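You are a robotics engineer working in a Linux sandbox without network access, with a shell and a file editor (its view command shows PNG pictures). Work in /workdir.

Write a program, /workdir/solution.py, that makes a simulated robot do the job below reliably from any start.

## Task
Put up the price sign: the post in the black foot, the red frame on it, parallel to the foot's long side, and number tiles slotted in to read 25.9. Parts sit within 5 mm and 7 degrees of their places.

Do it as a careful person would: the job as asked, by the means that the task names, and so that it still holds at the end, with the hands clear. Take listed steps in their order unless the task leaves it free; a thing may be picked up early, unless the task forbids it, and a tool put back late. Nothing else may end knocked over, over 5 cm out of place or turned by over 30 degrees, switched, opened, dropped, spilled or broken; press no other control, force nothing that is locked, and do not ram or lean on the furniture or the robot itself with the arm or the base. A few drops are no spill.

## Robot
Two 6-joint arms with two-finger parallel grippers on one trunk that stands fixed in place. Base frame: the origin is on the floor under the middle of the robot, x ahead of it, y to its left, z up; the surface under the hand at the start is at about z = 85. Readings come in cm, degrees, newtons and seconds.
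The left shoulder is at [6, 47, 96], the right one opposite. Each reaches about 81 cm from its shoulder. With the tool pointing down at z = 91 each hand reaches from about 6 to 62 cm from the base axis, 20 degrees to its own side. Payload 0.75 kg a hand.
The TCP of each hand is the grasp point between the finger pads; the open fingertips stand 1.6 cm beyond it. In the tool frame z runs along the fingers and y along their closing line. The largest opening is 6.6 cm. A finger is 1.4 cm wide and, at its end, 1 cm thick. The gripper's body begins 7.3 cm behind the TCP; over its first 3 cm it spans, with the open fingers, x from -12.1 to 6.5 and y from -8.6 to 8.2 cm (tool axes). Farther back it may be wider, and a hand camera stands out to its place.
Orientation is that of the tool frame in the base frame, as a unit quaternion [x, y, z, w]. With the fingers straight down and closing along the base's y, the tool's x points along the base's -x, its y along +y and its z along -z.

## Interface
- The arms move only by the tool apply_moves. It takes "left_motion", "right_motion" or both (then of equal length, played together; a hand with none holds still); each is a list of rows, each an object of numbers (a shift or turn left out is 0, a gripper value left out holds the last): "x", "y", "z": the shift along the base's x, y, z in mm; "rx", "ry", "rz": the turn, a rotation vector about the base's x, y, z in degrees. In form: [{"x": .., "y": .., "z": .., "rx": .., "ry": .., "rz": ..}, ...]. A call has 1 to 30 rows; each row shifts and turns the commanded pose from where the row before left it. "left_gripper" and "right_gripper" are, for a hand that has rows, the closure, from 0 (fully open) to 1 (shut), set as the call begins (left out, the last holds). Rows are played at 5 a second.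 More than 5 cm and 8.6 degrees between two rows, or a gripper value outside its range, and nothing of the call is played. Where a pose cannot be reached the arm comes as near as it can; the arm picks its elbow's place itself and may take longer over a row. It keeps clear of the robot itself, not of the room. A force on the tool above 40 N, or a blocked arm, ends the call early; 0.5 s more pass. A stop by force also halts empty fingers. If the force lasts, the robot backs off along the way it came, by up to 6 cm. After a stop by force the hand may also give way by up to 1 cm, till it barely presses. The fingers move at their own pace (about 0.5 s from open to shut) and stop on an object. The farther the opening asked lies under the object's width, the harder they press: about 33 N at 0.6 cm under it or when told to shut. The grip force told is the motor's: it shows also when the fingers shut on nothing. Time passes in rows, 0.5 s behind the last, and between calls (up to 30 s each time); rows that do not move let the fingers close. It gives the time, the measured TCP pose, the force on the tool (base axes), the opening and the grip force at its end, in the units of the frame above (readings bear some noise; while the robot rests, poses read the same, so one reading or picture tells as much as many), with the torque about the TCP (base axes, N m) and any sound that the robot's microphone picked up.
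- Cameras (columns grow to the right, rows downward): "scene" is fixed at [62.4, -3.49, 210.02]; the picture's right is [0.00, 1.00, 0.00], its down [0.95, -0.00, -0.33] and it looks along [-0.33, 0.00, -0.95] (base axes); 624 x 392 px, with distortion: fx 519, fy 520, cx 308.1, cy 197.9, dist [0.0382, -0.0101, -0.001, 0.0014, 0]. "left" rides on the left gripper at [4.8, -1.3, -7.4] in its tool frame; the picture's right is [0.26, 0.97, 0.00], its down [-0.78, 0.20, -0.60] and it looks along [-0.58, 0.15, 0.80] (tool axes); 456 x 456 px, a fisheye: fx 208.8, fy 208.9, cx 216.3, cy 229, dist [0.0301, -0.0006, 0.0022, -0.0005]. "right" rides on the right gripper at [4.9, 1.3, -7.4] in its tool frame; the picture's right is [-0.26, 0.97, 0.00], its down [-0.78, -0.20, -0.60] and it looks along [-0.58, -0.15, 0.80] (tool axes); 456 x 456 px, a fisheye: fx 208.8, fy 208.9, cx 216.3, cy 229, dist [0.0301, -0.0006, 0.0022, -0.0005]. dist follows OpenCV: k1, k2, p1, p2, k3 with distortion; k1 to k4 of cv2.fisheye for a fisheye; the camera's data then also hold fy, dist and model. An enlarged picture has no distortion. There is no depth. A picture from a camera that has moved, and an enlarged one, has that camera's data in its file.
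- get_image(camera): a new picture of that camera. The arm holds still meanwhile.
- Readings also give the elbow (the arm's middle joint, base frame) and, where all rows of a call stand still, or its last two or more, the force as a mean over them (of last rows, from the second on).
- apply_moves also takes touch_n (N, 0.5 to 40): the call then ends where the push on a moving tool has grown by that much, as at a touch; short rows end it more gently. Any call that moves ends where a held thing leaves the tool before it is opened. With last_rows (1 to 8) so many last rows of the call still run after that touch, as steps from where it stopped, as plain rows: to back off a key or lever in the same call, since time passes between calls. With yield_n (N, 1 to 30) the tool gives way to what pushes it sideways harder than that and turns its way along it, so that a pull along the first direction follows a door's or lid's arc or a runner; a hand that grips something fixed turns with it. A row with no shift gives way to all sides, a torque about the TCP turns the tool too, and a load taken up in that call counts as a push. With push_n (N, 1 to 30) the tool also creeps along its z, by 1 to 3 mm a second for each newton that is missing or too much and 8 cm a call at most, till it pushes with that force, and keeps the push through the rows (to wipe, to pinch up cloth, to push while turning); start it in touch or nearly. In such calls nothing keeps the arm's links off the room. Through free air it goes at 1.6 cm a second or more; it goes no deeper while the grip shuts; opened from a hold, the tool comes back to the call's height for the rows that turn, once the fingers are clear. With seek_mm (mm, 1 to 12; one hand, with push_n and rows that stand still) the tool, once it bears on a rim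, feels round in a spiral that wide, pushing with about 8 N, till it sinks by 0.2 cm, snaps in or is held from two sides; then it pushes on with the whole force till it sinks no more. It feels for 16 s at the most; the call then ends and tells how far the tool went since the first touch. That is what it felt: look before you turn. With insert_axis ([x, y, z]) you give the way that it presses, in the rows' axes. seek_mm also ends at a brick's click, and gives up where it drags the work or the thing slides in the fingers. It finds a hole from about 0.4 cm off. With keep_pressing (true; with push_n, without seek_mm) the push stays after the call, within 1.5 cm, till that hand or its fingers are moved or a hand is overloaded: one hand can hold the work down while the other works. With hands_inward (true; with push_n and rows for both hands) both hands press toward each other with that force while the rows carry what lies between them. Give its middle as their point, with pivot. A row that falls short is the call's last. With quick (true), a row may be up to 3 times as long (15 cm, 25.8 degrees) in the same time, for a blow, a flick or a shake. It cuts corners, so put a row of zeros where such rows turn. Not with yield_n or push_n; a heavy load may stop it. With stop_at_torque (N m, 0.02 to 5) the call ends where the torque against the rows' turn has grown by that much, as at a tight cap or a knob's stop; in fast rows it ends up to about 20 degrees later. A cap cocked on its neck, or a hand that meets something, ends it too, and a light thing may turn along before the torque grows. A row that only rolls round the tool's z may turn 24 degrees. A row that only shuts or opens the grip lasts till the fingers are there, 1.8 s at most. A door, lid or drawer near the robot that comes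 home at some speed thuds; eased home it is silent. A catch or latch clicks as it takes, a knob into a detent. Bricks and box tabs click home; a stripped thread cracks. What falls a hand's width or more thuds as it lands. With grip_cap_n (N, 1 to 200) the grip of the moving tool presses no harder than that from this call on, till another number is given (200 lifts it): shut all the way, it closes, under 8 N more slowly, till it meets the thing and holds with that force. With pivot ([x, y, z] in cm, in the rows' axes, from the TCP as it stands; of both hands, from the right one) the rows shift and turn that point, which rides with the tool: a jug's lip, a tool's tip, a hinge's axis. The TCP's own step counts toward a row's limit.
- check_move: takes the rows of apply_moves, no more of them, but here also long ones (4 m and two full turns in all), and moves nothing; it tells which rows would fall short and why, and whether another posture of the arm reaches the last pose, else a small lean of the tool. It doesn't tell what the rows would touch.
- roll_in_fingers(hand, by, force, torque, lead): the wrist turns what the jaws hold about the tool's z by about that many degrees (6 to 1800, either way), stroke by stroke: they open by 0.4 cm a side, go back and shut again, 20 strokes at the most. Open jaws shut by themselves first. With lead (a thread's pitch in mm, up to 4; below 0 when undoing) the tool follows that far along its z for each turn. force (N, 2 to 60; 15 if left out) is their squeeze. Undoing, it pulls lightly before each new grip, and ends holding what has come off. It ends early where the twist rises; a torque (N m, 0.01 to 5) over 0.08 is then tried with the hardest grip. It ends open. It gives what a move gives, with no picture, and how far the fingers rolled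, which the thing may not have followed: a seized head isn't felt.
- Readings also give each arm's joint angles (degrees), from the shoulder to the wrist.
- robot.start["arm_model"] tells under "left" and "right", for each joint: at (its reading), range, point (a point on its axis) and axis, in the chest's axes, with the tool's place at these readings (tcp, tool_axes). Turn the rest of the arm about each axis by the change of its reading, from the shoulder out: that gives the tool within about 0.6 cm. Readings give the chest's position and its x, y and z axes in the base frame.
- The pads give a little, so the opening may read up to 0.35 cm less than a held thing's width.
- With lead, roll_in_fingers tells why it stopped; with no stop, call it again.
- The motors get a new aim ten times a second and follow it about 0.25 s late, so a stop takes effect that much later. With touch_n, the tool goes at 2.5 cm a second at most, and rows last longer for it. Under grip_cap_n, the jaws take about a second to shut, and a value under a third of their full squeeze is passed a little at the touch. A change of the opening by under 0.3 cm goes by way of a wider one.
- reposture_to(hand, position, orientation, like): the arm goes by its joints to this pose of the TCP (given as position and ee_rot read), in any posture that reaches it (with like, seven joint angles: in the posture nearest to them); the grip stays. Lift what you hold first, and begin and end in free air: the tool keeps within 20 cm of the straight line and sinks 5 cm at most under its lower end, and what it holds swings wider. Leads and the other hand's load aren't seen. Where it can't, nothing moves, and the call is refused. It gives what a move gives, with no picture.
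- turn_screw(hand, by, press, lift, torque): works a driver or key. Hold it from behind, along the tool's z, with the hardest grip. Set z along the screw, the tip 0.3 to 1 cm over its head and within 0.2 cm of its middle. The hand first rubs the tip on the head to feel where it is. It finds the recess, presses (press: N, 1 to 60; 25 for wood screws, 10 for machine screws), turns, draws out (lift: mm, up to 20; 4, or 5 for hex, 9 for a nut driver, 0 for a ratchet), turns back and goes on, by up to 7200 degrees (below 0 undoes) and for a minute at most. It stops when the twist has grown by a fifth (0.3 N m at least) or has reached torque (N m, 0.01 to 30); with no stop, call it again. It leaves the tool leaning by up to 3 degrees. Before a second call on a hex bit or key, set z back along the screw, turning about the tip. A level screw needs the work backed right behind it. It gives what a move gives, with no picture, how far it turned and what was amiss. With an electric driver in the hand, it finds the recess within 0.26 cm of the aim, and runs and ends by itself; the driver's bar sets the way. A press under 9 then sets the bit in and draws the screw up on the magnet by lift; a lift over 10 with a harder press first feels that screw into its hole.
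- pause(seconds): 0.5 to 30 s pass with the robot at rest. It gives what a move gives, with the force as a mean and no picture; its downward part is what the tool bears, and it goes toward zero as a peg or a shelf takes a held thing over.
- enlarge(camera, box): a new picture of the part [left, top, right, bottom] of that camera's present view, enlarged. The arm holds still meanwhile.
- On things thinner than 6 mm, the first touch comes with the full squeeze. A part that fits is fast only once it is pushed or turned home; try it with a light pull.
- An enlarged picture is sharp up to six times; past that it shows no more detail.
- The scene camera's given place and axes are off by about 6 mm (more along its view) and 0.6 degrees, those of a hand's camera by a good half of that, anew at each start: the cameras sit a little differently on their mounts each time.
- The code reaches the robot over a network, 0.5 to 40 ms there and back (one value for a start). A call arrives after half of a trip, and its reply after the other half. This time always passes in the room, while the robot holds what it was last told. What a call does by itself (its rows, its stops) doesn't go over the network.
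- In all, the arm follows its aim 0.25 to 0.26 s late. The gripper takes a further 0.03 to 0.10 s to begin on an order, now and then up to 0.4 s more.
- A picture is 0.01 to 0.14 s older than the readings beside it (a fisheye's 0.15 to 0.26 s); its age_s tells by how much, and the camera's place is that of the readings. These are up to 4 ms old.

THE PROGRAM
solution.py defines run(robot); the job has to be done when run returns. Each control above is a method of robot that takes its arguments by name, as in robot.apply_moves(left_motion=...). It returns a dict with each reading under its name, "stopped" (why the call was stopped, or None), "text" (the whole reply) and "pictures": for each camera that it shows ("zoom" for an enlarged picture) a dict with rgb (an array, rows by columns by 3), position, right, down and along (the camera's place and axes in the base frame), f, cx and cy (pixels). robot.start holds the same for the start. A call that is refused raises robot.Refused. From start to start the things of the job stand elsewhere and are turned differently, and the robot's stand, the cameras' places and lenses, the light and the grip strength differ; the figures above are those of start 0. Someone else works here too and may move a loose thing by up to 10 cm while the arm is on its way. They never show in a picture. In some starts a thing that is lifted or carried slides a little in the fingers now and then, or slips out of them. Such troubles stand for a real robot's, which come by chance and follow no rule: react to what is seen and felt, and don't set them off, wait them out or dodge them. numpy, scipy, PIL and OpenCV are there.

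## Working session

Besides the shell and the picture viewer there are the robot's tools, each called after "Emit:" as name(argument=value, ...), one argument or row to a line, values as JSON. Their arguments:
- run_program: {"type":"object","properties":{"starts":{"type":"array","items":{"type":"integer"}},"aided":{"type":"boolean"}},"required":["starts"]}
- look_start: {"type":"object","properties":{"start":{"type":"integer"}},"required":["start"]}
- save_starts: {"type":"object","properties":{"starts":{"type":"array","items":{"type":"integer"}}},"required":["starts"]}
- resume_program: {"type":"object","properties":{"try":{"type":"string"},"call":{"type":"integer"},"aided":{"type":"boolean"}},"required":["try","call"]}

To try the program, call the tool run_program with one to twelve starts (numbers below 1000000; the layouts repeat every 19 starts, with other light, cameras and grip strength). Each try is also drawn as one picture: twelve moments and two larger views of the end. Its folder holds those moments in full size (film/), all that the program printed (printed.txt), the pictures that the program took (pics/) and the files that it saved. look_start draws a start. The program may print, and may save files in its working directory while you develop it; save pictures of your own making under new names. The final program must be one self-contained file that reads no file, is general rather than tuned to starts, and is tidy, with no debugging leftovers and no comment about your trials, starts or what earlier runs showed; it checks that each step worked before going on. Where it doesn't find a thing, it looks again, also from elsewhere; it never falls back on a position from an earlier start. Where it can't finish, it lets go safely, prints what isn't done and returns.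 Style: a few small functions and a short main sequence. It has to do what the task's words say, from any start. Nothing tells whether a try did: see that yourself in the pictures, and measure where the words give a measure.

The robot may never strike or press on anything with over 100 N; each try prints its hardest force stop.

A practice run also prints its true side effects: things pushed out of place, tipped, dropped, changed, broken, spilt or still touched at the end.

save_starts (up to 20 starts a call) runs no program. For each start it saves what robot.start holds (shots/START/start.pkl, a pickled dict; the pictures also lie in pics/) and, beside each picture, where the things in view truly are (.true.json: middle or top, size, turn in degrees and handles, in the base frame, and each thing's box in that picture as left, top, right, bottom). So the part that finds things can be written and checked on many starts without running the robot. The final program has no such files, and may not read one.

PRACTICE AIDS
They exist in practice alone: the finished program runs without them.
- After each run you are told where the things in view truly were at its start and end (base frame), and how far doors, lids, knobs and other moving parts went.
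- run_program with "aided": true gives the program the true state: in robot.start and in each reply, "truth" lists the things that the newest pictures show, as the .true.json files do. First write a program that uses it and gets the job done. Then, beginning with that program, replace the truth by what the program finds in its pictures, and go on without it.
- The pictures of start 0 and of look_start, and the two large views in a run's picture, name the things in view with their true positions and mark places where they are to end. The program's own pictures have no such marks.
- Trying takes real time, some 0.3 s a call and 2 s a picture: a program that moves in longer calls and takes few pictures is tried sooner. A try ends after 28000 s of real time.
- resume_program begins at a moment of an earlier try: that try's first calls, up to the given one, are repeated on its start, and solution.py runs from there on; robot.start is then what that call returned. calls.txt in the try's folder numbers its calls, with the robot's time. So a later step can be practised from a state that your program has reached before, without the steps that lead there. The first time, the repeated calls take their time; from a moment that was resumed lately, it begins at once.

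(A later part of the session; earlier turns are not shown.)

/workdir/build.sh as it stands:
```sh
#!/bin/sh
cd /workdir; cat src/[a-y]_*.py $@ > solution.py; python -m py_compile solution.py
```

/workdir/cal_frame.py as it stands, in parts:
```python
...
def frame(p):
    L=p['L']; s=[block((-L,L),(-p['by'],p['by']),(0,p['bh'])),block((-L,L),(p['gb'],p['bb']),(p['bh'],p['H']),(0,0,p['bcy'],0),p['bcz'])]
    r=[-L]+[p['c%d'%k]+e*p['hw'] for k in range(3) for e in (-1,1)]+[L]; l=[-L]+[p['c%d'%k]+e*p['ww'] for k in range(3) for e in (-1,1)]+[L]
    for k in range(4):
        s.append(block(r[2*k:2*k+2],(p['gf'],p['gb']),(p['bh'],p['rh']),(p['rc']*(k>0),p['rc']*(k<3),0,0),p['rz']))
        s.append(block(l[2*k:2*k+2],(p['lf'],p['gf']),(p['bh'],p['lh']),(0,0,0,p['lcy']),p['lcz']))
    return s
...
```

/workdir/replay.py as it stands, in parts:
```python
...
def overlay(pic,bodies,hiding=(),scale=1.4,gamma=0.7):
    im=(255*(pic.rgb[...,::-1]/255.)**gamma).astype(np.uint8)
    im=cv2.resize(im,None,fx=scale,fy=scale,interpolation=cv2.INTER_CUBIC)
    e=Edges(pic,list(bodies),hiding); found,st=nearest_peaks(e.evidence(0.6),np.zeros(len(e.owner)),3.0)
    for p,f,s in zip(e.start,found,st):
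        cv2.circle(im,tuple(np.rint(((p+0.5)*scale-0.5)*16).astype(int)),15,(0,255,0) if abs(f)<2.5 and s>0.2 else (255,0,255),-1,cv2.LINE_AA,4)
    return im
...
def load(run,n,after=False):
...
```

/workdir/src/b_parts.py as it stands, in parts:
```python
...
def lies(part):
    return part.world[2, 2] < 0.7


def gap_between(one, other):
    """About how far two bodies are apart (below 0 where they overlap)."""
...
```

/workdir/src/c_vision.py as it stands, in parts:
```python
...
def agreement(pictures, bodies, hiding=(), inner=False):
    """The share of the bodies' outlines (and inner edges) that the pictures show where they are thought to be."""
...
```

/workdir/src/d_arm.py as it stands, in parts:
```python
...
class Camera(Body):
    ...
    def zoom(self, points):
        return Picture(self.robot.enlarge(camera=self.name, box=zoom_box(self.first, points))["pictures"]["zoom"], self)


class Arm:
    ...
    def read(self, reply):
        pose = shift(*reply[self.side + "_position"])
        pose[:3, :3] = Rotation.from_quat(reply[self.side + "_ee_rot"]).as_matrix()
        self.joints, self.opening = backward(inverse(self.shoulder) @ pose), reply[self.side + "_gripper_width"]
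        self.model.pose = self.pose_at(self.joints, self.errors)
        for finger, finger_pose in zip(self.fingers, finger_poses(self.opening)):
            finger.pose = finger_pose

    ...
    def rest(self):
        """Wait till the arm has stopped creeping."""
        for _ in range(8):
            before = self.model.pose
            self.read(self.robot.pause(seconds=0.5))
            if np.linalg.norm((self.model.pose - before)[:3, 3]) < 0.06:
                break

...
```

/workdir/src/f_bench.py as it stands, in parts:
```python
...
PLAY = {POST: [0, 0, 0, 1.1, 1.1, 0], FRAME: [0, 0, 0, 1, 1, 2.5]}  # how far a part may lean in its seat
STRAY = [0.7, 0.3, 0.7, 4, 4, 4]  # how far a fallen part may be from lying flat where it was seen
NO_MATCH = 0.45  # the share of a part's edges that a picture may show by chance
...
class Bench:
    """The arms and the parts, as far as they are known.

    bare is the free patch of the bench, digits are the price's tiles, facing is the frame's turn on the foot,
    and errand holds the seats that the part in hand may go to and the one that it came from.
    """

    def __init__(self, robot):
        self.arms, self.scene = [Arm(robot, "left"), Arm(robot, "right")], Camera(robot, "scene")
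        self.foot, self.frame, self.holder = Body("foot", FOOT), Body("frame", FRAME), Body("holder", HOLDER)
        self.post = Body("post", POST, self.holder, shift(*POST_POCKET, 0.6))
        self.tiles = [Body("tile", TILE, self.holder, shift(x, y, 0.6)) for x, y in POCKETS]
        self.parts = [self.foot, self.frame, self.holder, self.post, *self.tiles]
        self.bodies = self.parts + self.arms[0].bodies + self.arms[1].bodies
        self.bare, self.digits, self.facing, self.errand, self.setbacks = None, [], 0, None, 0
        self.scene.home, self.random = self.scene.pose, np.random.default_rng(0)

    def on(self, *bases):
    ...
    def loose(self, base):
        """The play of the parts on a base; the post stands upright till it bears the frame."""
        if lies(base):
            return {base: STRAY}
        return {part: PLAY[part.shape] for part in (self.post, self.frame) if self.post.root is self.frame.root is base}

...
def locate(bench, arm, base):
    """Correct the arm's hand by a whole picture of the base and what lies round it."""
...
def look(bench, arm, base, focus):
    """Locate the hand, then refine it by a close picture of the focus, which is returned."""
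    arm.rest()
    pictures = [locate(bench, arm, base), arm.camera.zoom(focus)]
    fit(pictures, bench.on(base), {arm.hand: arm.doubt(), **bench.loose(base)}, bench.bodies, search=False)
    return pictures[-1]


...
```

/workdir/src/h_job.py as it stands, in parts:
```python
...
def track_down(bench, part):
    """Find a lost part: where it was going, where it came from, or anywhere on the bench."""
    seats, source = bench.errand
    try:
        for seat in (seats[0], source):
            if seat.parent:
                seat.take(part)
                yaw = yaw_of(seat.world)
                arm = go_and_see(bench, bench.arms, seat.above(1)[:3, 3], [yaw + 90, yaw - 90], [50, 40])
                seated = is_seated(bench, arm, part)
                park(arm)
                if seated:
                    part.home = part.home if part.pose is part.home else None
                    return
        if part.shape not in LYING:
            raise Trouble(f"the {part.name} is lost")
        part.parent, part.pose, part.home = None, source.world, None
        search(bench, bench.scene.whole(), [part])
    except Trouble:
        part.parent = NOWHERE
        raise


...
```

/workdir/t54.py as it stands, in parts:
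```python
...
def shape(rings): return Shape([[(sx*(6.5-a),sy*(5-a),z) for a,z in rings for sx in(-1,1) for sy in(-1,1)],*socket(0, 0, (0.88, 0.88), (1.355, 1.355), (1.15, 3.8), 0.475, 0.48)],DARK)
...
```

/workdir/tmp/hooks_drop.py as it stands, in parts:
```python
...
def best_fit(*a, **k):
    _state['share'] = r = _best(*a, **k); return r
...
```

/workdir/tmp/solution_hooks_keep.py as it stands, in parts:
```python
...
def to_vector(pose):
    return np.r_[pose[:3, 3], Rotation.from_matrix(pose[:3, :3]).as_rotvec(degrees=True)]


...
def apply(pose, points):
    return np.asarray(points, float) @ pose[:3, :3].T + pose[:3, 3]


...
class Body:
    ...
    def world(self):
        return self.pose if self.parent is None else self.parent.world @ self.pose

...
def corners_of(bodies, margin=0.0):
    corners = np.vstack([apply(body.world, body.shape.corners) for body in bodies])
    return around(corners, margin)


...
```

Emit:
run_program(
  starts=[323,324,325,326,329,332,333,336],
  aided=true,
)

```text
start 323: the program ran to its end; ended at 1114 s after 514 calls; force stops 0; side effects: none; picture: runs/051_start323/film.png
truly, at the start (base frame, cm): sign foot middle [33.4, 2.4, 86.9], turned 90.0 degrees; sign post middle [31.7, -12.1, 91.1], turned -72.0 degrees; price frame middle [36.3, 19.0, 88.8], turned 3.0 degrees; number two tile middle [34.5, -30.1, 88.9], turned -72.0 degrees; number five tile middle [36.0, -16.6, 88.9], turned -72.0 degrees; number nine tile middle [39.8, -28.4, 88.9], turned -72.0 degrees; number eight tile middle [30.7, -18.3, 88.9], turned -72.0 degrees; number one tile middle [32.6, -24.2, 88.9], turned -72.0 degrees; number four tile middle [37.9, -22.5, 88.9], turned -72.0 degrees; tile holder middle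 [34.7, -21.5, 86.2], turned -72.0 degrees; power switch middle [52.7, 20.5, 90.0], turned to 10.0 degrees (shut -10.0, open 10.0); clear key middle [57.5, 18.0, 89.9], slid to -0.0 (shut 0.0, open 0.3); print key middle [57.5, 23.0, 89.9], slid to -0.0 (shut 0.0, open 0.3); left bench drawer middle [42.2, -21.2, 69.1], slid to 0.0 (shut 0.0, open 38.0); right-foot cream plush mule middle [67.0, -17.6, 88.8], turned -87.0 degrees
truly, at the end (base frame, cm): sign foot middle [33.4, 2.4, 86.9], turned 90.0 degrees; sign post middle [33.4, 2.4, 91.7], turned -90.0 degrees; price frame middle [33.4, 2.4, 98.6], turned -90.0 degrees; number two tile middle [33.4, 5.6, 101.1], turned -90.0 degrees; number five tile middle [33.3, 1.3, 101.1], turned -90.0 degrees; number nine tile middle [33.4, -3.9, 101.1], turned -90.0 degrees; number one tile middle [32.4, -24.3, 88.9], turned -72.0 degrees; number four tile middle [37.8, -22.5, 88.9], turned -72.0 degrees; number eight tile middle [30.6, -18.3, 88.9], turned -72.0 degrees; tile holder middle [34.5, -21.5, 86.2], turned -72.0 degrees
truly, parts that move: power switch turns from -10 (shut) to 10 (open) degrees: 10 at the start, 10 to 10 on the way, 10 at the end; clear key slides from 0 (shut) to 3 (open) mm: -0 at the start, -0 to -0 on the way, -0 at the end; print key slides from 0 (shut) to 3 (open) mm: -0 at the start, -0 to -0 on the way, -0 at the end; left bench drawer slides from 0 (shut) to 380 (open) mm: 0 at the start, 0 to 0 on the way, 0 at the end; printer lid turns from 0 (shut) to 105 (open) degrees: -0 at the start, -0 to -0 on the way, -0 at the end; right bench drawer slides from 0 (shut) to 380 (open) mm: 0 at the start, 0 to 0 on the way, 0 at the end
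Setback: dropped on purpose
Setback: the frame is not where it was
Setback: the frame is not where it was
Setback: the frame is not where it was
Setback: the frame is not where it was
Setback: the foot is not where it was
Setback: the foot is not where it was
Setback: the foot is not where it was

start 324: the program ran to its end; ended at 771 s after 373 calls; force stops 0; side effects: none; picture: runs/051_start324/film.png
truly, at the start (base frame, cm): sign foot middle [39.3, -0.8, 86.9], turned 47.0 degrees; sign post middle [31.0, -16.5, 91.1], turned -85.0 degrees; price frame middle [39.1, 18.7, 88.8], turned -80.0 degrees; number two tile middle [29.6, -34.7, 88.9], turned -85.0 degrees; number five tile middle [34.2, -21.9, 88.9], turned -85.0 degrees; number nine tile middle [35.2, -34.2, 88.9], turned -85.0 degrees; number eight tile middle [28.6, -22.3, 88.9], turned -85.0 degrees; number four tile middle [34.7, -28.0, 88.9], turned -85.0 degrees; number one tile middle [29.1, -28.5, 88.9], turned -85.0 degrees; tile holder middle [31.8, -26.3, 86.2], turned -85.0 degrees; power switch middle [52.7, 20.5, 90.0], turned to 10.0 degrees (shut -10.0, open 10.0); clear key middle [57.5, 18.0, 89.9], slid to -0.0 (shut 0.0, open 0.3); print key middle [57.5, 23.0, 89.9], slid to -0.0 (shut 0.0, open 0.3); right-foot cream plush mule middle [67.0, -17.6, 88.8], turned -87.0 degrees; left bench drawer middle [42.2, -21.2, 69.1], slid to 0.0 (shut 0.0, open 38.0); left-foot cream plush mule middle [67.0, -29.9, 88.7], turned -93.0 degrees
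truly, at the end (base frame, cm): sign foot middle [39.3, -0.7, 86.9], turned 72.0 degrees; sign post middle [39.4, -0.7, 91.7], turned -108.0 degrees; price frame middle [39.3, -0.7, 98.6], turned -108.0 degrees; number two tile middle [40.3, 2.4, 101.1], turned -108.0 degrees; number five tile middle [38.9, -1.7, 101.1], turned -108.0 degrees; number nine tile middle [37.4, -6.6, 101.1], turned -108.0 degrees; number one tile middle [29.1, -28.5, 88.9], turned -85.0 degrees; number four tile middle [34.7, -28.0, 88.9], turned -85.0 degrees; number eight tile middle [28.6, -22.3, 88.9], turned -85.0 degrees; tile holder middle [31.7, -26.3, 86.2], turned -85.0 degrees
truly, parts that move: power switch turns from -10 (shut) to 10 (open) degrees: 10 at the start, 10 to 10 on the way, 10 at the end; clear key slides from 0 (shut) to 3 (open) mm: -0 at the start, -0 to -0 on the way, -0 at the end; print key slides from 0 (shut) to 3 (open) mm: -0 at the start, -0 to -0 on the way, -0 at the end; left bench drawer slides from 0 (shut) to 380 (open) mm: 0 at the start, 0 to 0 on the way, 0 at the end; printer lid turns from 0 (shut) to 105 (open) degrees: -0 at the start, -0 to -0 on the way, -0 at the end; right bench drawer slides from 0 (shut) to 380 (open) mm: 0 at the start, 0 to 0 on the way, 0 at the end
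Setback: dropped on purpose

start 325: the program ran to its end; ended at 835 s after 392 calls; force stops 0; side effects: none; picture: runs/051_start325/film.png
truly, at the start (base frame, cm): sign foot middle [38.8, 0.5, 86.9], turned 86.0 degrees; sign post middle [36.9, -15.0, 91.1], turned -82.0 degrees; price frame middle [39.4, 22.1, 88.8], turned -47.0 degrees; number two tile middle [36.7, -33.2, 88.9], turned -82.0 degrees; number five tile middle [40.5, -20.1, 88.9], turned -82.0 degrees; number nine tile middle [42.2, -32.4, 88.9], turned -82.0 degrees; number eight tile middle [34.9, -20.9, 88.9], turned -82.0 degrees; number one tile middle [35.8, -27.1, 88.9], turned -82.0 degrees; number four tile middle [41.4, -26.3, 88.9], turned -82.0 degrees; tile holder middle [38.3, -24.7, 86.2], turned -82.0 degrees; power switch middle [52.7, 25.5, 90.0], turned to 10.0 degrees (shut -10.0, open 10.0); clear key middle [57.5, 23.0, 89.9], slid to -0.0 (shut 0.0, open 0.3); right-foot cream plush mule middle [67.0, -12.6, 88.8], turned -87.0 degrees; left bench drawer middle [42.2, -16.2, 69.1], slid to 0.0 (shut 0.0, open 38.0); print key middle [57.5, 28.0, 89.9], slid to -0.0 (shut 0.0, open 0.3); left-foot cream plush mule middle [67.0, -24.9, 88.7], turned -93.0 degrees
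truly, at the end (base frame, cm): sign foot middle [38.8, 0.5, 86.9], turned 86.0 degrees; sign post middle [38.8, 0.5, 91.7], turned -94.0 degrees; price frame middle [38.8, 0.5, 98.6], turned -94.0 degrees; number two tile middle [38.9, 3.7, 101.1], turned -94.0 degrees; number five tile middle [38.7, -0.6, 101.1], turned -94.0 degrees; number nine tile middle [38.3, -5.8, 101.1], turned -93.0 degrees; number one tile middle [35.8, -27.1, 88.9], turned -82.0 degrees; number four tile middle [41.3, -26.3, 88.9], turned -82.0 degrees; number eight tile middle [34.9, -20.9, 88.9], turned -82.0 degrees; tile holder middle [38.3, -24.7, 86.2], turned -82.0 degrees
truly, parts that move: power switch turns from -10 (shut) to 10 (open) degrees: 10 at the start, 10 to 10 on the way, 10 at the end; clear key slides from 0 (shut) to 3 (open) mm: -0 at the start, -0 to -0 on the way, -0 at the end; left bench drawer slides from 0 (shut) to 380 (open) mm: 0 at the start, 0 to 0 on the way, 0 at the end; print key slides from 0 (shut) to 3 (open) mm: -0 at the start, -0 to -0 on the way, -0 at the end; printer lid turns from 0 (shut) to 105 (open) degrees: -0 at the start, -0 to -0 on the way, -0 at the end; right bench drawer slides from 0 (shut) to 380 (open) mm: 0 at the start, 0 to 0 on the way, 0 at the end
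Setback: dropped on purpose

start 326: the program ran to its end; ended at 756 s after 346 calls; force stops 0; side effects: none; picture: runs/051_start326/film.png
truly, at the start (base frame, cm): sign foot middle [35.0, -7.7, 86.9], turned -164.0 degrees; sign post middle [43.8, -26.6, 91.1], turned -101.0 degrees; price frame middle [39.9, 7.6, 88.8], turned 28.0 degrees; number two tile middle [37.5, -43.7, 88.9], turned -101.0 degrees; number five tile middle [45.4, -32.7, 88.9], turned -101.0 degrees; number nine tile middle [43.0, -44.8, 88.9], turned -101.0 degrees; number eight tile middle [40.0, -31.6, 88.9], turned -101.0 degrees; number one tile middle [38.7, -37.6, 88.9], turned -101.0 degrees; number four tile middle [44.2, -38.7, 88.9], turned -101.0 degrees; power switch middle [52.7, 10.5, 90.0], turned to 10.0 degrees (shut -10.0, open 10.0); tile holder middle [41.9, -36.2, 86.2], turned -101.0 degrees; clear key middle [57.5, 8.0, 89.9], slid to -0.0 (shut 0.0, open 0.3); print key middle [57.5, 13.0, 89.9], slid to -0.0 (shut 0.0, open 0.3); right-foot cream plush mule middle [67.0, -27.6, 88.8], turned -87.0 degrees; left-foot cream plush mule middle [67.0, -39.9, 88.7], turned -93.0 degrees; price station middle [66.5, 1.5, 95.7], turned -90.0 degrees
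truly, at the end (base frame, cm): sign foot middle [35.0, -7.7, 86.9], turned -164.0 degrees; sign post middle [35.0, -7.7, 91.7], turned -164.0 degrees; price frame middle [35.0, -7.7, 98.6], turned -164.0 degrees; number two tile middle [38.1, -6.8, 101.1], turned -164.0 degrees; number five tile middle [34.0, -8.0, 101.1], turned -165.0 degrees; number nine tile middle [29.0, -9.4, 101.1], turned -165.0 degrees; number one tile middle [38.6, -37.6, 88.9], turned -101.0 degrees; number eight tile middle [39.8, -31.6, 88.9], turned -101.0 degrees; number four tile middle [44.1, -38.7, 88.9], turned -101.0 degrees; tile holder middle [41.8, -36.2, 86.2], turned -101.0 degrees
truly, parts that move: power switch turns from -10 (shut) to 10 (open) degrees: 10 at the start, 10 to 10 on the way, 10 at the end; clear key slides from 0 (shut) to 3 (open) mm: -0 at the start, -0 to -0 on the way, -0 at the end; print key slides from 0 (shut) to 3 (open) mm: -0 at the start, -0 to -0 on the way, -0 at the end; printer lid turns from 0 (shut) to 105 (open) degrees: -0 at the start, -0 to -0 on the way, -0 at the end; left bench drawer slides from 0 (shut) to 380 (open) mm: 0 at the start, 0 to 0 on the way, 0 at the end
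Setback: dropped on purpose

start 329: the program ran to its end; ended at 879 s after 398 calls; force stops 0; side effects: none; picture: runs/051_start329/film.png
truly, at the start (base frame, cm): sign foot middle [38.5, 7.8, 86.9], turned 69.0 degrees; sign post middle [33.9, -8.9, 91.1], turned -57.0 degrees; price frame middle [36.8, 26.4, 88.8], turned 149.0 degrees; number two tile middle [41.4, -25.4, 88.9], turned -57.0 degrees; number five tile middle [39.3, -12.0, 88.9], turned -57.0 degrees; number nine tile middle [46.1, -22.4, 88.9], turned -57.0 degrees; number eight tile middle [34.6, -15.1, 88.9], turned -57.0 degrees; number one tile middle [38.0, -20.3, 88.9], turned -57.0 degrees; number four tile middle [42.7, -17.2, 88.9], turned -57.0 degrees; tile holder middle [39.2, -17.1, 86.2], turned -57.0 degrees; power switch middle [52.7, 30.5, 90.0], turned to 10.0 degrees (shut -10.0, open 10.0); clear key middle [57.5, 28.0, 89.9], slid to -0.0 (shut 0.0, open 0.3); print key middle [57.5, 33.0, 89.9], slid to -0.0 (shut 0.0, open 0.3); left bench drawer middle [42.2, -11.2, 69.1], slid to 0.0 (shut 0.0, open 38.0); right-foot cream plush mule middle [67.0, -7.6, 88.8], turned -87.0 degrees; price station middle [66.5, 21.5, 95.7], turned -90.0 degrees
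truly, at the end (base frame, cm): sign foot middle [31.3, 5.3, 86.9], turned 69.0 degrees; sign post middle [31.3, 5.3, 91.7], turned -111.0 degrees; price frame middle [31.3, 5.3, 98.6], turned -111.0 degrees; number two tile middle [32.5, 8.4, 101.1], turned -111.0 degrees; number five tile middle [30.9, 4.3, 101.1], turned -111.0 degrees; number nine tile middle [29.1, -0.5, 101.1], turned -111.0 degrees; number one tile middle [38.0, -20.3, 88.9], turned -57.0 degrees; power switch middle [52.7, 30.5, 90.0], turned to 10.0 degrees (shut -10.0, open 10.0); number eight tile middle [34.6, -15.1, 88.9], turned -57.0 degrees
truly, parts that move: power switch turns from -10 (shut) to 10 (open) degrees: 10 at the start, 10 to 10 on the way, 10 at the end; clear key slides from 0 (shut) to 3 (open) mm: -0 at the start, -0 to -0 on the way, -0 at the end; print key slides from 0 (shut) to 3 (open) mm: -0 at the start, -0 to -0 on the way, -0 at the end; left bench drawer slides from 0 (shut) to 380 (open) mm: 0 at the start, 0 to 0 on the way, 0 at the end; printer lid turns from 0 (shut) to 105 (open) degrees: -0 at the start, -0 to -0 on the way, -0 at the end; right bench drawer slides from 0 (shut) to 380 (open) mm: 0 at the start, 0 to 0 on the way, 0 at the end
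Setback: dropped on purpose

start 332: the program ran to its end; ended at 741 s after 364 calls; force stops 0; side effects: none; picture: runs/051_start332/film.png
truly, at the start (base frame, cm): sign foot middle [31.6, 8.2, 86.9], turned -79.0 degrees; sign post middle [35.0, -10.7, 91.1], turned -68.0 degrees; price frame middle [44.5, 3.3, 88.8], turned -102.0 degrees; number two tile middle [39.3, -28.4, 88.9], turned -68.0 degrees; number five tile middle [39.7, -14.8, 88.9], turned -68.0 degrees; number nine tile middle [44.4, -26.3, 88.9], turned -68.0 degrees; number eight tile middle [34.6, -16.9, 88.9], turned -68.0 degrees; left-foot black cat slipper middle [67.0, -75.3, 89.4], turned -91.0 degrees; right-foot black cat slipper middle [67.0, -63.5, 89.4], turned -88.0 degrees; power switch middle [52.7, 30.5, 90.0], turned to 10.0 degrees (shut -10.0, open 10.0); right bench drawer middle [42.2, -58.9, 69.1], slid to 0.0 (shut 0.0, open 38.0); right-foot pink corduroy mule middle [67.0, -87.3, 89.1], turned -89.0 degrees; delivery tray middle [67.5, -81.5, 88.5], turned -90.0 degrees; number one tile middle [36.9, -22.7, 88.9], turned -68.0 degrees; number four tile middle [42.1, -20.5, 88.9], turned -68.0 degrees; clear key middle [57.5, 28.0, 89.9], slid to -0.0 (shut 0.0, open 0.3)
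truly, at the end (base frame, cm): sign foot middle [28.1, 5.1, 86.9], turned -92.0 degrees; sign post middle [28.1, 5.1, 91.7], turned -92.0 degrees; price frame middle [28.1, 5.1, 98.6], turned -92.0 degrees; number two tile middle [28.2, 8.3, 101.1], turned -92.0 degrees; number five tile middle [28.0, 4.0, 101.1], turned -92.0 degrees; number nine tile middle [27.8, -1.2, 101.1], turned -92.0 degrees; number one tile middle [36.8, -22.7, 88.9], turned -68.0 degrees; number eight tile middle [34.5, -16.9, 88.9], turned -68.0 degrees; number four tile middle [42.0, -20.6, 88.9], turned -68.0 degrees; tile holder middle [38.7, -19.8, 86.2], turned -68.0 degrees
truly, parts that move: power switch turns from -10 (shut) to 10 (open) degrees: 10 at the start, 10 to 10 on the way, 10 at the end; right bench drawer slides from 0 (shut) to 380 (open) mm: 0 at the start, 0 to 0 on the way, 0 at the end; clear key slides from 0 (shut) to 3 (open) mm: -0 at the start, -0 to -0 on the way, -0 at the end; print key slides from 0 (shut) to 3 (open) mm: -0 at the start, -0 to -0 on the way, -0 at the end; left bench drawer slides from 0 (shut) to 380 (open) mm: 0 at the start, 0 to 0 on the way, 0 at the end; printer lid turns from 0 (shut) to 105 (open) degrees: -0 at the start, -0 to -0 on the way, -0 at the end
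Setback: dropped on purpose

start 333: the program ran to its end; ended at 808 s after 374 calls; force stops 0; side effects: none; picture: runs/051_start333/film.png
truly, at the start (base frame, cm): sign foot middle [37.7, 1.8, 86.9], turned 145.0 degrees; sign post middle [33.2, -13.3, 91.1], turned -85.0 degrees; price frame middle [37.5, 21.2, 88.8], turned 4.0 degrees; number two tile middle [32.0, -31.5, 88.9], turned -85.0 degrees; number five tile middle [36.4, -18.7, 88.9], turned -85.0 degrees; number nine tile middle [37.5, -31.0, 88.9], turned -85.0 degrees; number eight tile middle [30.9, -19.2, 88.9], turned -85.0 degrees; number one tile middle [31.4, -25.3, 88.9], turned -85.0 degrees; number four tile middle [37.0, -24.9, 88.9], turned -85.0 degrees; tile holder middle [34.0, -23.1, 86.2], turned -85.0 degrees; power switch middle [52.7, 25.5, 90.0], turned to 10.0 degrees (shut -10.0, open 10.0); clear key middle [57.5, 23.0, 89.9], slid to -0.0 (shut 0.0, open 0.3); print key middle [57.5, 28.0, 89.9], slid to -0.0 (shut 0.0, open 0.3); left bench drawer middle [42.2, -16.2, 69.1], slid to 0.0 (shut 0.0, open 38.0); right-foot cream plush mule middle [67.0, -12.6, 88.8], turned -87.0 degrees; price station middle [66.5, 16.5, 95.7], turned -90.0 degrees
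truly, at the end (base frame, cm): sign foot middle [38.1, 2.5, 86.9], turned 80.0 degrees; sign post middle [38.1, 2.5, 91.7], turned -100.0 degrees; price frame middle [38.1, 2.4, 98.6], turned -100.0 degrees; number two tile middle [38.7, 5.7, 101.1], turned -100.0 degrees; number five tile middle [37.8, 1.3, 101.1], turned -100.0 degrees; number nine tile middle [37.0, -3.7, 101.1], turned -100.0 degrees; number one tile middle [31.3, -25.4, 88.9], turned -85.0 degrees; number four tile middle [36.9, -24.9, 88.9], turned -85.0 degrees; number eight tile middle [30.8, -19.2, 88.9], turned -85.0 degrees; tile holder middle [33.9, -23.1, 86.2], turned -85.0 degrees
truly, parts that move: power switch turns from -10 (shut) to 10 (open) degrees: 10 at the start, 10 to 10 on the way, 10 at the end; clear key slides from 0 (shut) to 3 (open) mm: -0 at the start, -0 to -0 on the way, -0 at the end; print key slides from 0 (shut) to 3 (open) mm: -0 at the start, -0 to -0 on the way, -0 at the end; left bench drawer slides from 0 (shut) to 380 (open) mm: 0 at the start, 0 to 0 on the way, 0 at the end; printer lid turns from 0 (shut) to 105 (open) degrees: -0 at the start, -0 to -0 on the way, -0 at the end
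Setback: dropped on purpose

start 336: the program ran to its end; ended at 801 s after 363 calls; force stops 0; side effects: none; picture: runs/051_start336/film.png
truly, at the start (base frame, cm): sign foot middle [38.1, 4.7, 86.9], turned 170.0 degrees; sign post middle [35.8, -6.5, 91.1], turned -78.0 degrees; price frame middle [36.6, 22.1, 88.8], turned -45.0 degrees; number two tile middle [36.9, -24.6, 88.9], turned -78.0 degrees; number five tile middle [39.8, -11.3, 88.9], turned -78.0 degrees; number nine tile middle [42.4, -23.4, 88.9], turned -78.0 degrees; power switch middle [52.7, 30.5, 90.0], turned to 10.0 degrees (shut -10.0, open 10.0); clear key middle [57.5, 28.0, 89.9], slid to -0.0 (shut 0.0, open 0.3); number eight tile middle [34.3, -12.5, 88.9], turned -78.0 degrees; print key middle [57.5, 33.0, 89.9], slid to -0.0 (shut 0.0, open 0.3); right-foot black cat slipper middle [67.0, -63.5, 89.4], turned -88.0 degrees; left-foot black cat slipper middle [67.0, -75.3, 89.4], turned -91.0 degrees; delivery tray middle [67.5, -81.5, 88.5], turned -90.0 degrees; right-foot pink corduroy mule middle [67.0, -87.3, 89.1], turned -89.0 degrees; tile holder middle [37.9, -16.0, 86.2], turned -78.0 degrees; number four tile middle [41.1, -17.4, 88.9], turned -78.0 degrees
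truly, at the end (base frame, cm): sign foot middle [33.0, 4.9, 86.9], turned -125.0 degrees; sign post middle [33.1, 4.9, 91.7], turned -125.0 degrees; price frame middle [33.0, 4.8, 98.6], turned -125.0 degrees; number two tile middle [34.9, 7.5, 101.1], turned -126.0 degrees; number five tile middle [32.4, 3.9, 101.1], turned -126.0 degrees; number nine tile middle [29.4, -0.3, 101.1], turned -126.0 degrees; number one tile middle [35.6, -18.6, 88.9], turned -78.0 degrees; number four tile middle [41.1, -17.4, 88.9], turned -78.0 degrees; number eight tile middle [34.3, -12.5, 88.9], turned -78.0 degrees; power switch middle [52.7, 30.5, 90.0], turned to 10.0 degrees (shut -10.0, open 10.0)
truly, parts that move: power switch turns from -10 (shut) to 10 (open) degrees: 10 at the start, 10 to 10 on the way, 10 at the end; clear key slides from 0 (shut) to 3 (open) mm: -0 at the start, -0 to -0 on the way, -0 at the end; print key slides from 0 (shut) to 3 (open) mm: -0 at the start, -0 to -0 on the way, -0 at the end; left bench drawer slides from 0 (shut) to 380 (open) mm: 0 at the start, 0 to 0 on the way, 0 at the end; printer lid turns from 0 (shut) to 105 (open) degrees: -0 at the start, -0 to -0 on the way, -0 at the end; right bench drawer slides from 0 (shut) to 380 (open) mm: 0 at the start, 0 to 0 on the way, 0 at the end
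Setback: dropped on purpose
```

```bash
cd /workdir; sed -n '/DROP/,$p' runs/051_start323/log.txt | grep -v "find foot\|find holder\|  press" | cut -c1-190 | head -62
```

```text
[103 225s] DROP frame
[104 226s] TEXT None ['heard: thud']
[106 228s] TROUBLE dropped on purpose
[118 250s]   see left aside 1 tilt 40 dist 16 strain 0.51
[120 252s] TROUBLE the foot is not where it was
[120 252s] s019 look left foot [0.00 0.00 0.00 0.00 0.00 0.00] 28
[120 252s]   seated frame False share 0.39 height 0.00 true-est [ 7.40  0.15 -8.80] yaw 37 tilts 11 0
[125 259s] s020 find frame scene [33.48 10.12 90.58] x [0.81 0.58 0.00] z [0.00 0.00 1.00] 83 [33.2, 9.8, 89.9] 37.0 11
[125 259s] PLAN 180 [] 0s
[125 259s] GRASP frame left x -7.1 heading 0 tilt 30  strain 0.00
[130 275s] s021 look left frame [ 0.31  0.33  0.30 -0.43  0.23  0.60] 47/2
[135 287s] TROUBLE the frame is not where it was
[135 287s] s022 look left frame [ 0.31  0.33  0.30 -0.43  0.23  0.60] 24
[147 300s] s024 find frame scene [33.48 10.12 90.58] x [0.81 0.58 0.00] z [0.00 0.00 1.00] 84 [33.2, 9.8, 89.9] 37.0 11
[148 300s] PLAN 180 [] 0s
[148 300s] GRASP frame left x -7.1 heading 0 tilt 35  strain 0.08
[153 318s] s026 look left frame [ 0.22  0.18  0.06 -0.00 -0.00  0.23] 47/3
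[158 330s] TROUBLE the frame is not where it was
[158 330s] s027 look left frame [0.00 0.00 0.00 0.00 0.00 0.00] 30
[170 344s] s029 find frame scene [33.48 10.12 90.58] x [0.81 0.58 0.00] z [0.00 0.00 1.00] 82 [33.2, 9.8, 89.9] 37.0 11
[171 344s] PLAN 180 [] 0s
[171 344s] GRASP frame left x -7.1 heading 0 tilt 25  strain 0.03
[175 362s] TROUBLE the frame is not where it was
[175 362s] s031 look left frame [0.00 0.00 0.00 0.00 0.00 0.00] 11
[186 375s] s033 find frame scene [33.47 10.11 90.58] x [0.81 0.58 0.00] z [0.00 0.00 1.00] 82 [33.2, 9.8, 89.9] 37.0 11
[187 375s] PLAN 180 [] 0s
[187 375s] GRASP frame left x -7.1 heading 0 tilt 25  strain 0.03
[191 394s] TROUBLE the frame is not where it was
[191 394s] s035 look left frame [0.00 0.00 0.00 0.00 0.00 0.00] 18
[202 406s] s037 find frame scene [33.48 10.12 90.58] x [0.81 0.58 0.00] z [0.00 0.00 1.00] 84 [33.2, 9.8, 89.9] 37.0 11
[203 406s] PLAN 180 [] 0s
[203 406s] GRASP frame left x -7.1 heading 0 tilt 30  strain 0.07
[208 424s] s039 look left frame [ 0.01  0.13  1.34 -3.28  2.13 -2.74] 51/44
[212 431s] s040 look left frame [ 0.38  0.42  1.84 -4.37  1.94 -2.52] 49/66
[215 441s]   held 1.08 [-0.07  0.00 -0.01  0.00  0.12  0.00]
[220 465s]   see right aside 30 tilt 39 dist 26 strain 0.57
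[227 468s] s041 load frame off [ 0.34 -0.35  3.13 -1.96  9.06  3.65] grip [-0.70 -0.00  0.43 -0.50  7.17 -0.15] 97/90/91/62 93/45/96/88 true-est [ 0.06 -0.11 -0.13] yaw 0 tilts 9 0
[236 478s] s042 load frame off [-0.12  0.05  0.62 -0.33  0.86 -0.37] grip [-0.71 -0.01  0.45 -0.50  7.62 -0.05] 92/98/91/100 99/48/96/88 true-est [ 0.06 -0.17 -0.07] yaw 0 tilts 1 0
[249 501s] s043 look right foot [ 0.37  0.31 -0.03  0.40 -0.12 -0.34] 93/90
[249 501s]   seated frame True share 0.97 height 0.00 true-est [-0.16  0.02 -0.10] yaw -0 tilts 0 0
[250 509s] GRASP tile right x 0.6 heading 180 tilt 50  strain 0.02
[258 530s] s044 look right holder [-0.18 -0.11 -0.13  0.36  0.08 -0.13] 80/94
[262 538s] s045 look right holder [-0.18 -0.16 -0.08  0.23  0.16  0.08] 85/92
[264 545s]   held 0.29 [ 0.14  0.00 -0.02  0.00  0.05  0.00]
[268 564s]   see left aside 40 tilt 59 dist 16 strain 0.50
[272 567s] TROUBLE the foot is not where it was
[272 567s] s046 load tile off [ 0.01  0.13  3.01 -1.53 -0.95  1.27] grip [ 0.14  0.00 -0.02  0.00  0.05  0.00] 14 3 true-est [-0.12 -0.02  0.09] yaw 1 tilts 3 0
[289 623s]   see left aside 40 tilt 59 dist 16 strain 0.45
[293 626s] TROUBLE the foot is not where it was
[293 626s] s049 load tile off [ 0.03  0.16  2.90 -1.66 -0.81  0.62] grip [ 0.14  0.00 -0.02  0.00  0.05  0.00] 10 0 true-est [-0.36  0.05 -0.00] yaw 0 tilts 4 0
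[311 682s]   see left aside 40 tilt 59 dist 16 strain 0.44
[315 685s] TROUBLE the foot is not where it was
[315 685s] s052 load tile off [-0.04  0.28  3.05 -1.59 -0.81  0.75] grip [ 0.14  0.00 -0.02  0.00  0.05  0.00] 10 6 true-est [-0.38  0.03  0.05] yaw 0 tilts 3 0
[333 745s]   see left aside 60 tilt 59 dist 26 strain 0.84
[340 748s] s055 load tile off [-0.67 -0.12  4.01 -1.51  5.66  1.41] grip [ 0.27  0.01 -0.06 -0.48 -5.16 -0.25] 83/93/80/97 74/67/100/90 true-est [-0.07 -0.07 -0.19] yaw -0 tilts 5 0
[348 759s] s056 load tile off [ 0.13  0.17  1.47  0.06 -0.61 -0.65] grip [ 0.19  0.01 -0.06 -0.18 -4.64 -0.09] 86/91/82/96 88/83/100/69 true-est [-0.01  0.00 -0.17] yaw -0 tilts 1 0
[360 781s] s057 look left holder [-0.57 -0.08  0.12 -1.43  1.44 -9.64] 87/90
[360 781s]   seated tile True share 0.98 height 0.00 true-est [ 0.03 -0.02  0.00] yaw 0 tilts 1 0
[362 792s] GRASP tile right x 0.6 heading 180 tilt 50  strain 0.03
[367 797s] s058 look right holder [-0.13 -0.10 -0.08  0.00 -0.00 -0.02] 81/88
[371 804s] s059 look right holder [-0.13 -0.09 -0.08 -0.04  0.03  0.05] 89/89
[373 811s]   held 0.27 [ 0.09  0.00 -0.04  0.00  0.10  0.00]
```

```bash
cd /workdir && cat > t63.py <<'E'
from replay import *
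import replay as R
ims=[]
for n in (20,21,26,31,35,39):
    name,args,robot=load('051_start323',n); b=args[0]
    if n==20:
        b.frame.pose=load('051_start323',20,True)[1][0].frame.pose
        close=b.scene.zoom(corners_of([b.frame],4.5)); close=b.scene.zoom(corners_of([b.frame],4.5)) if agreement([close],[b.frame],b.bodies)<0.5 else close
        print('gap',gap_between(b.frame,b.foot))
        sh=best_fit([close],[b.frame],{b.frame:[0.7,0.7,1,4,8,4]},b.bodies); print(n,sh,apply(b.frame.world,[0,0,3.85]),b.frame.world[:3,2]); ims.append(overlay(close,b.parts,b.bodies,1)); continue
    for st in ([0.7,0.3,0.7,4,4,4],[0.7,0.3,0.7,4,7,4]):
        name,args,robot=load('051_start323',n); b,arm,base,focus=args
        b.loose=lambda base:{base:st}
        try:
            p=R.look.__closure__[0].cell_contents(*args) if 0 else None
            arm.rest(); pic=locate(b,arm,base)
            print(n,st,'%.2f'%agreement([pic],[base],b.bodies),apply(base.world,[0,0,3.85]),base.world[:3,2],to_vector(arm.hand.pose))
        except Trouble as e: print(n,st,'fail')
    if n==21: ims.append(overlay(robot.taken[0],b.parts,b.bodies,1))
h=max(i.shape[0] for i in ims); cv2.imwrite('tmp/a.jpg',np.hstack([np.pad(i,((0,h-i.shape[0]),(0,0),(0,0))) for i in ims]))
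E
python t63.py 2>&1 | grep -v TROUBLE
```

```text
gap -1.0866024359179076
20 0.8515625 [32.60  9.50 88.36] [0.02 0.08 1.00]
21 [0.7, 0.3, 0.7, 4, 4, 4] 0.62 [32.96  9.95 88.80] [-0.03  0.08  1.00] [ 0.10  0.49 -0.03 -0.67  0.08  0.08]
21 [0.7, 0.3, 0.7, 4, 7, 4] 0.69 [32.70  9.69 89.38] [-0.05  0.06  1.00] [ 0.13  0.66  0.14 -0.80  0.22  0.20]
26 [0.7, 0.3, 0.7, 4, 4, 4] 0.81 [32.79  9.80 89.01] [-0.05  0.08  1.00] [ 0.06  0.50  0.03 -0.73  0.07  0.15]
26 [0.7, 0.3, 0.7, 4, 7, 4] 0.85 [32.75  9.81 89.06] [-0.01  0.12  0.99] [ 0.01  0.53  0.08 -0.78 -0.01  0.17]
31 [0.7, 0.3, 0.7, 4, 4, 4] 0.73 [32.89 10.02 89.03] [0.03 0.07 1.00] [ 0.08  0.75  0.38 -2.28 -0.12 -0.54]
31 [0.7, 0.3, 0.7, 4, 7, 4] 0.81 [32.92 10.08 89.10] [0.06 0.11 0.99] [-0.12  0.84  0.66 -2.92  0.26 -0.89]
35 [0.7, 0.3, 0.7, 4, 4, 4] 0.70 [32.86 10.08 89.20] [0.04 0.10 0.99] [ 0.06  0.66  0.62 -2.33 -0.25 -0.08]
35 [0.7, 0.3, 0.7, 4, 7, 4] 0.73 [32.88 10.10 89.10] [0.06 0.11 0.99] [-0.07  0.67  0.61 -2.43  0.16 -0.15]
39 [0.7, 0.3, 0.7, 4, 4, 4] 0.79 [32.97 10.06 89.21] [0.06 0.09 0.99] [ 0.05  0.64  0.61 -2.22 -0.44 -0.38]
39 [0.7, 0.3, 0.7, 4, 7, 4] 0.83 [32.96 10.03 89.11] [0.07 0.09 0.99] [-0.08  0.68  0.66 -2.50  0.26 -0.77]
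```

View /workdir/tmp/a.jpg

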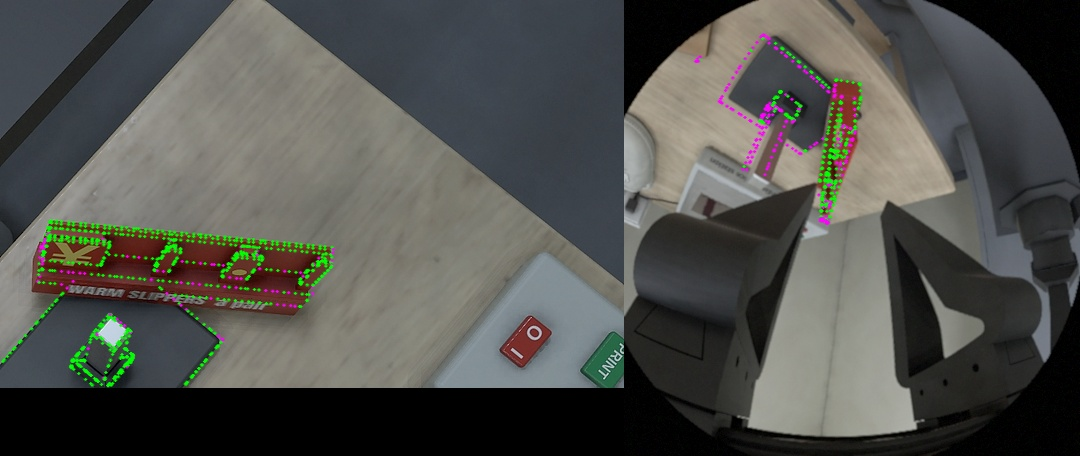

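```bash
cd /workdir && python - <<'E'
def sub(f,a,b):
    s=open(f).read(); assert s.count(a)==1,(f,a,s.count(a)); open(f,'w').write(s.replace(a,b))
f='src/f_bench.py'
sub(f,'''    bare is the free patch of the bench, digits are the price's tiles, facing is the frame's turn on the foot,
    and errand holds the seats that the part in hand may go to and the one that it came from.
''','''    bare is the free patch of the bench, digits are the price's tiles, facing is the frame's turn on the foot,
    errand holds the seats that the part in hand may go to and the one that it came from, and fallen holds the parts
    that have slipped from a hand and may rest askew on something.
''')
sub(f,'''        self.scene.home, self.random = self.scene.pose, np.random.default_rng(0)
''','''        self.fallen, self.scene.home, self.random = set(), self.scene.pose, np.random.default_rng(0)
''')
sub(f,'''        if lies(base):
            return {base: STRAY}''','''        if lies(base) or base in self.fallen:
            return {base: STRAY}''')
sub(f,'how far a fallen part may be from lying flat where it was seen','how far a fallen part may be from resting flat where it was seen')
sub('src/h_job.py','''        part.parent, part.pose, part.home = None, source.world, None
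''','''        part.parent, part.pose, part.home = None, source.world, None
        bench.fallen.add(part)
''')
E
awk 'length>120' src/*.py; ./build.sh tmp/hooks_drop.py
```

```text
(no output)
```

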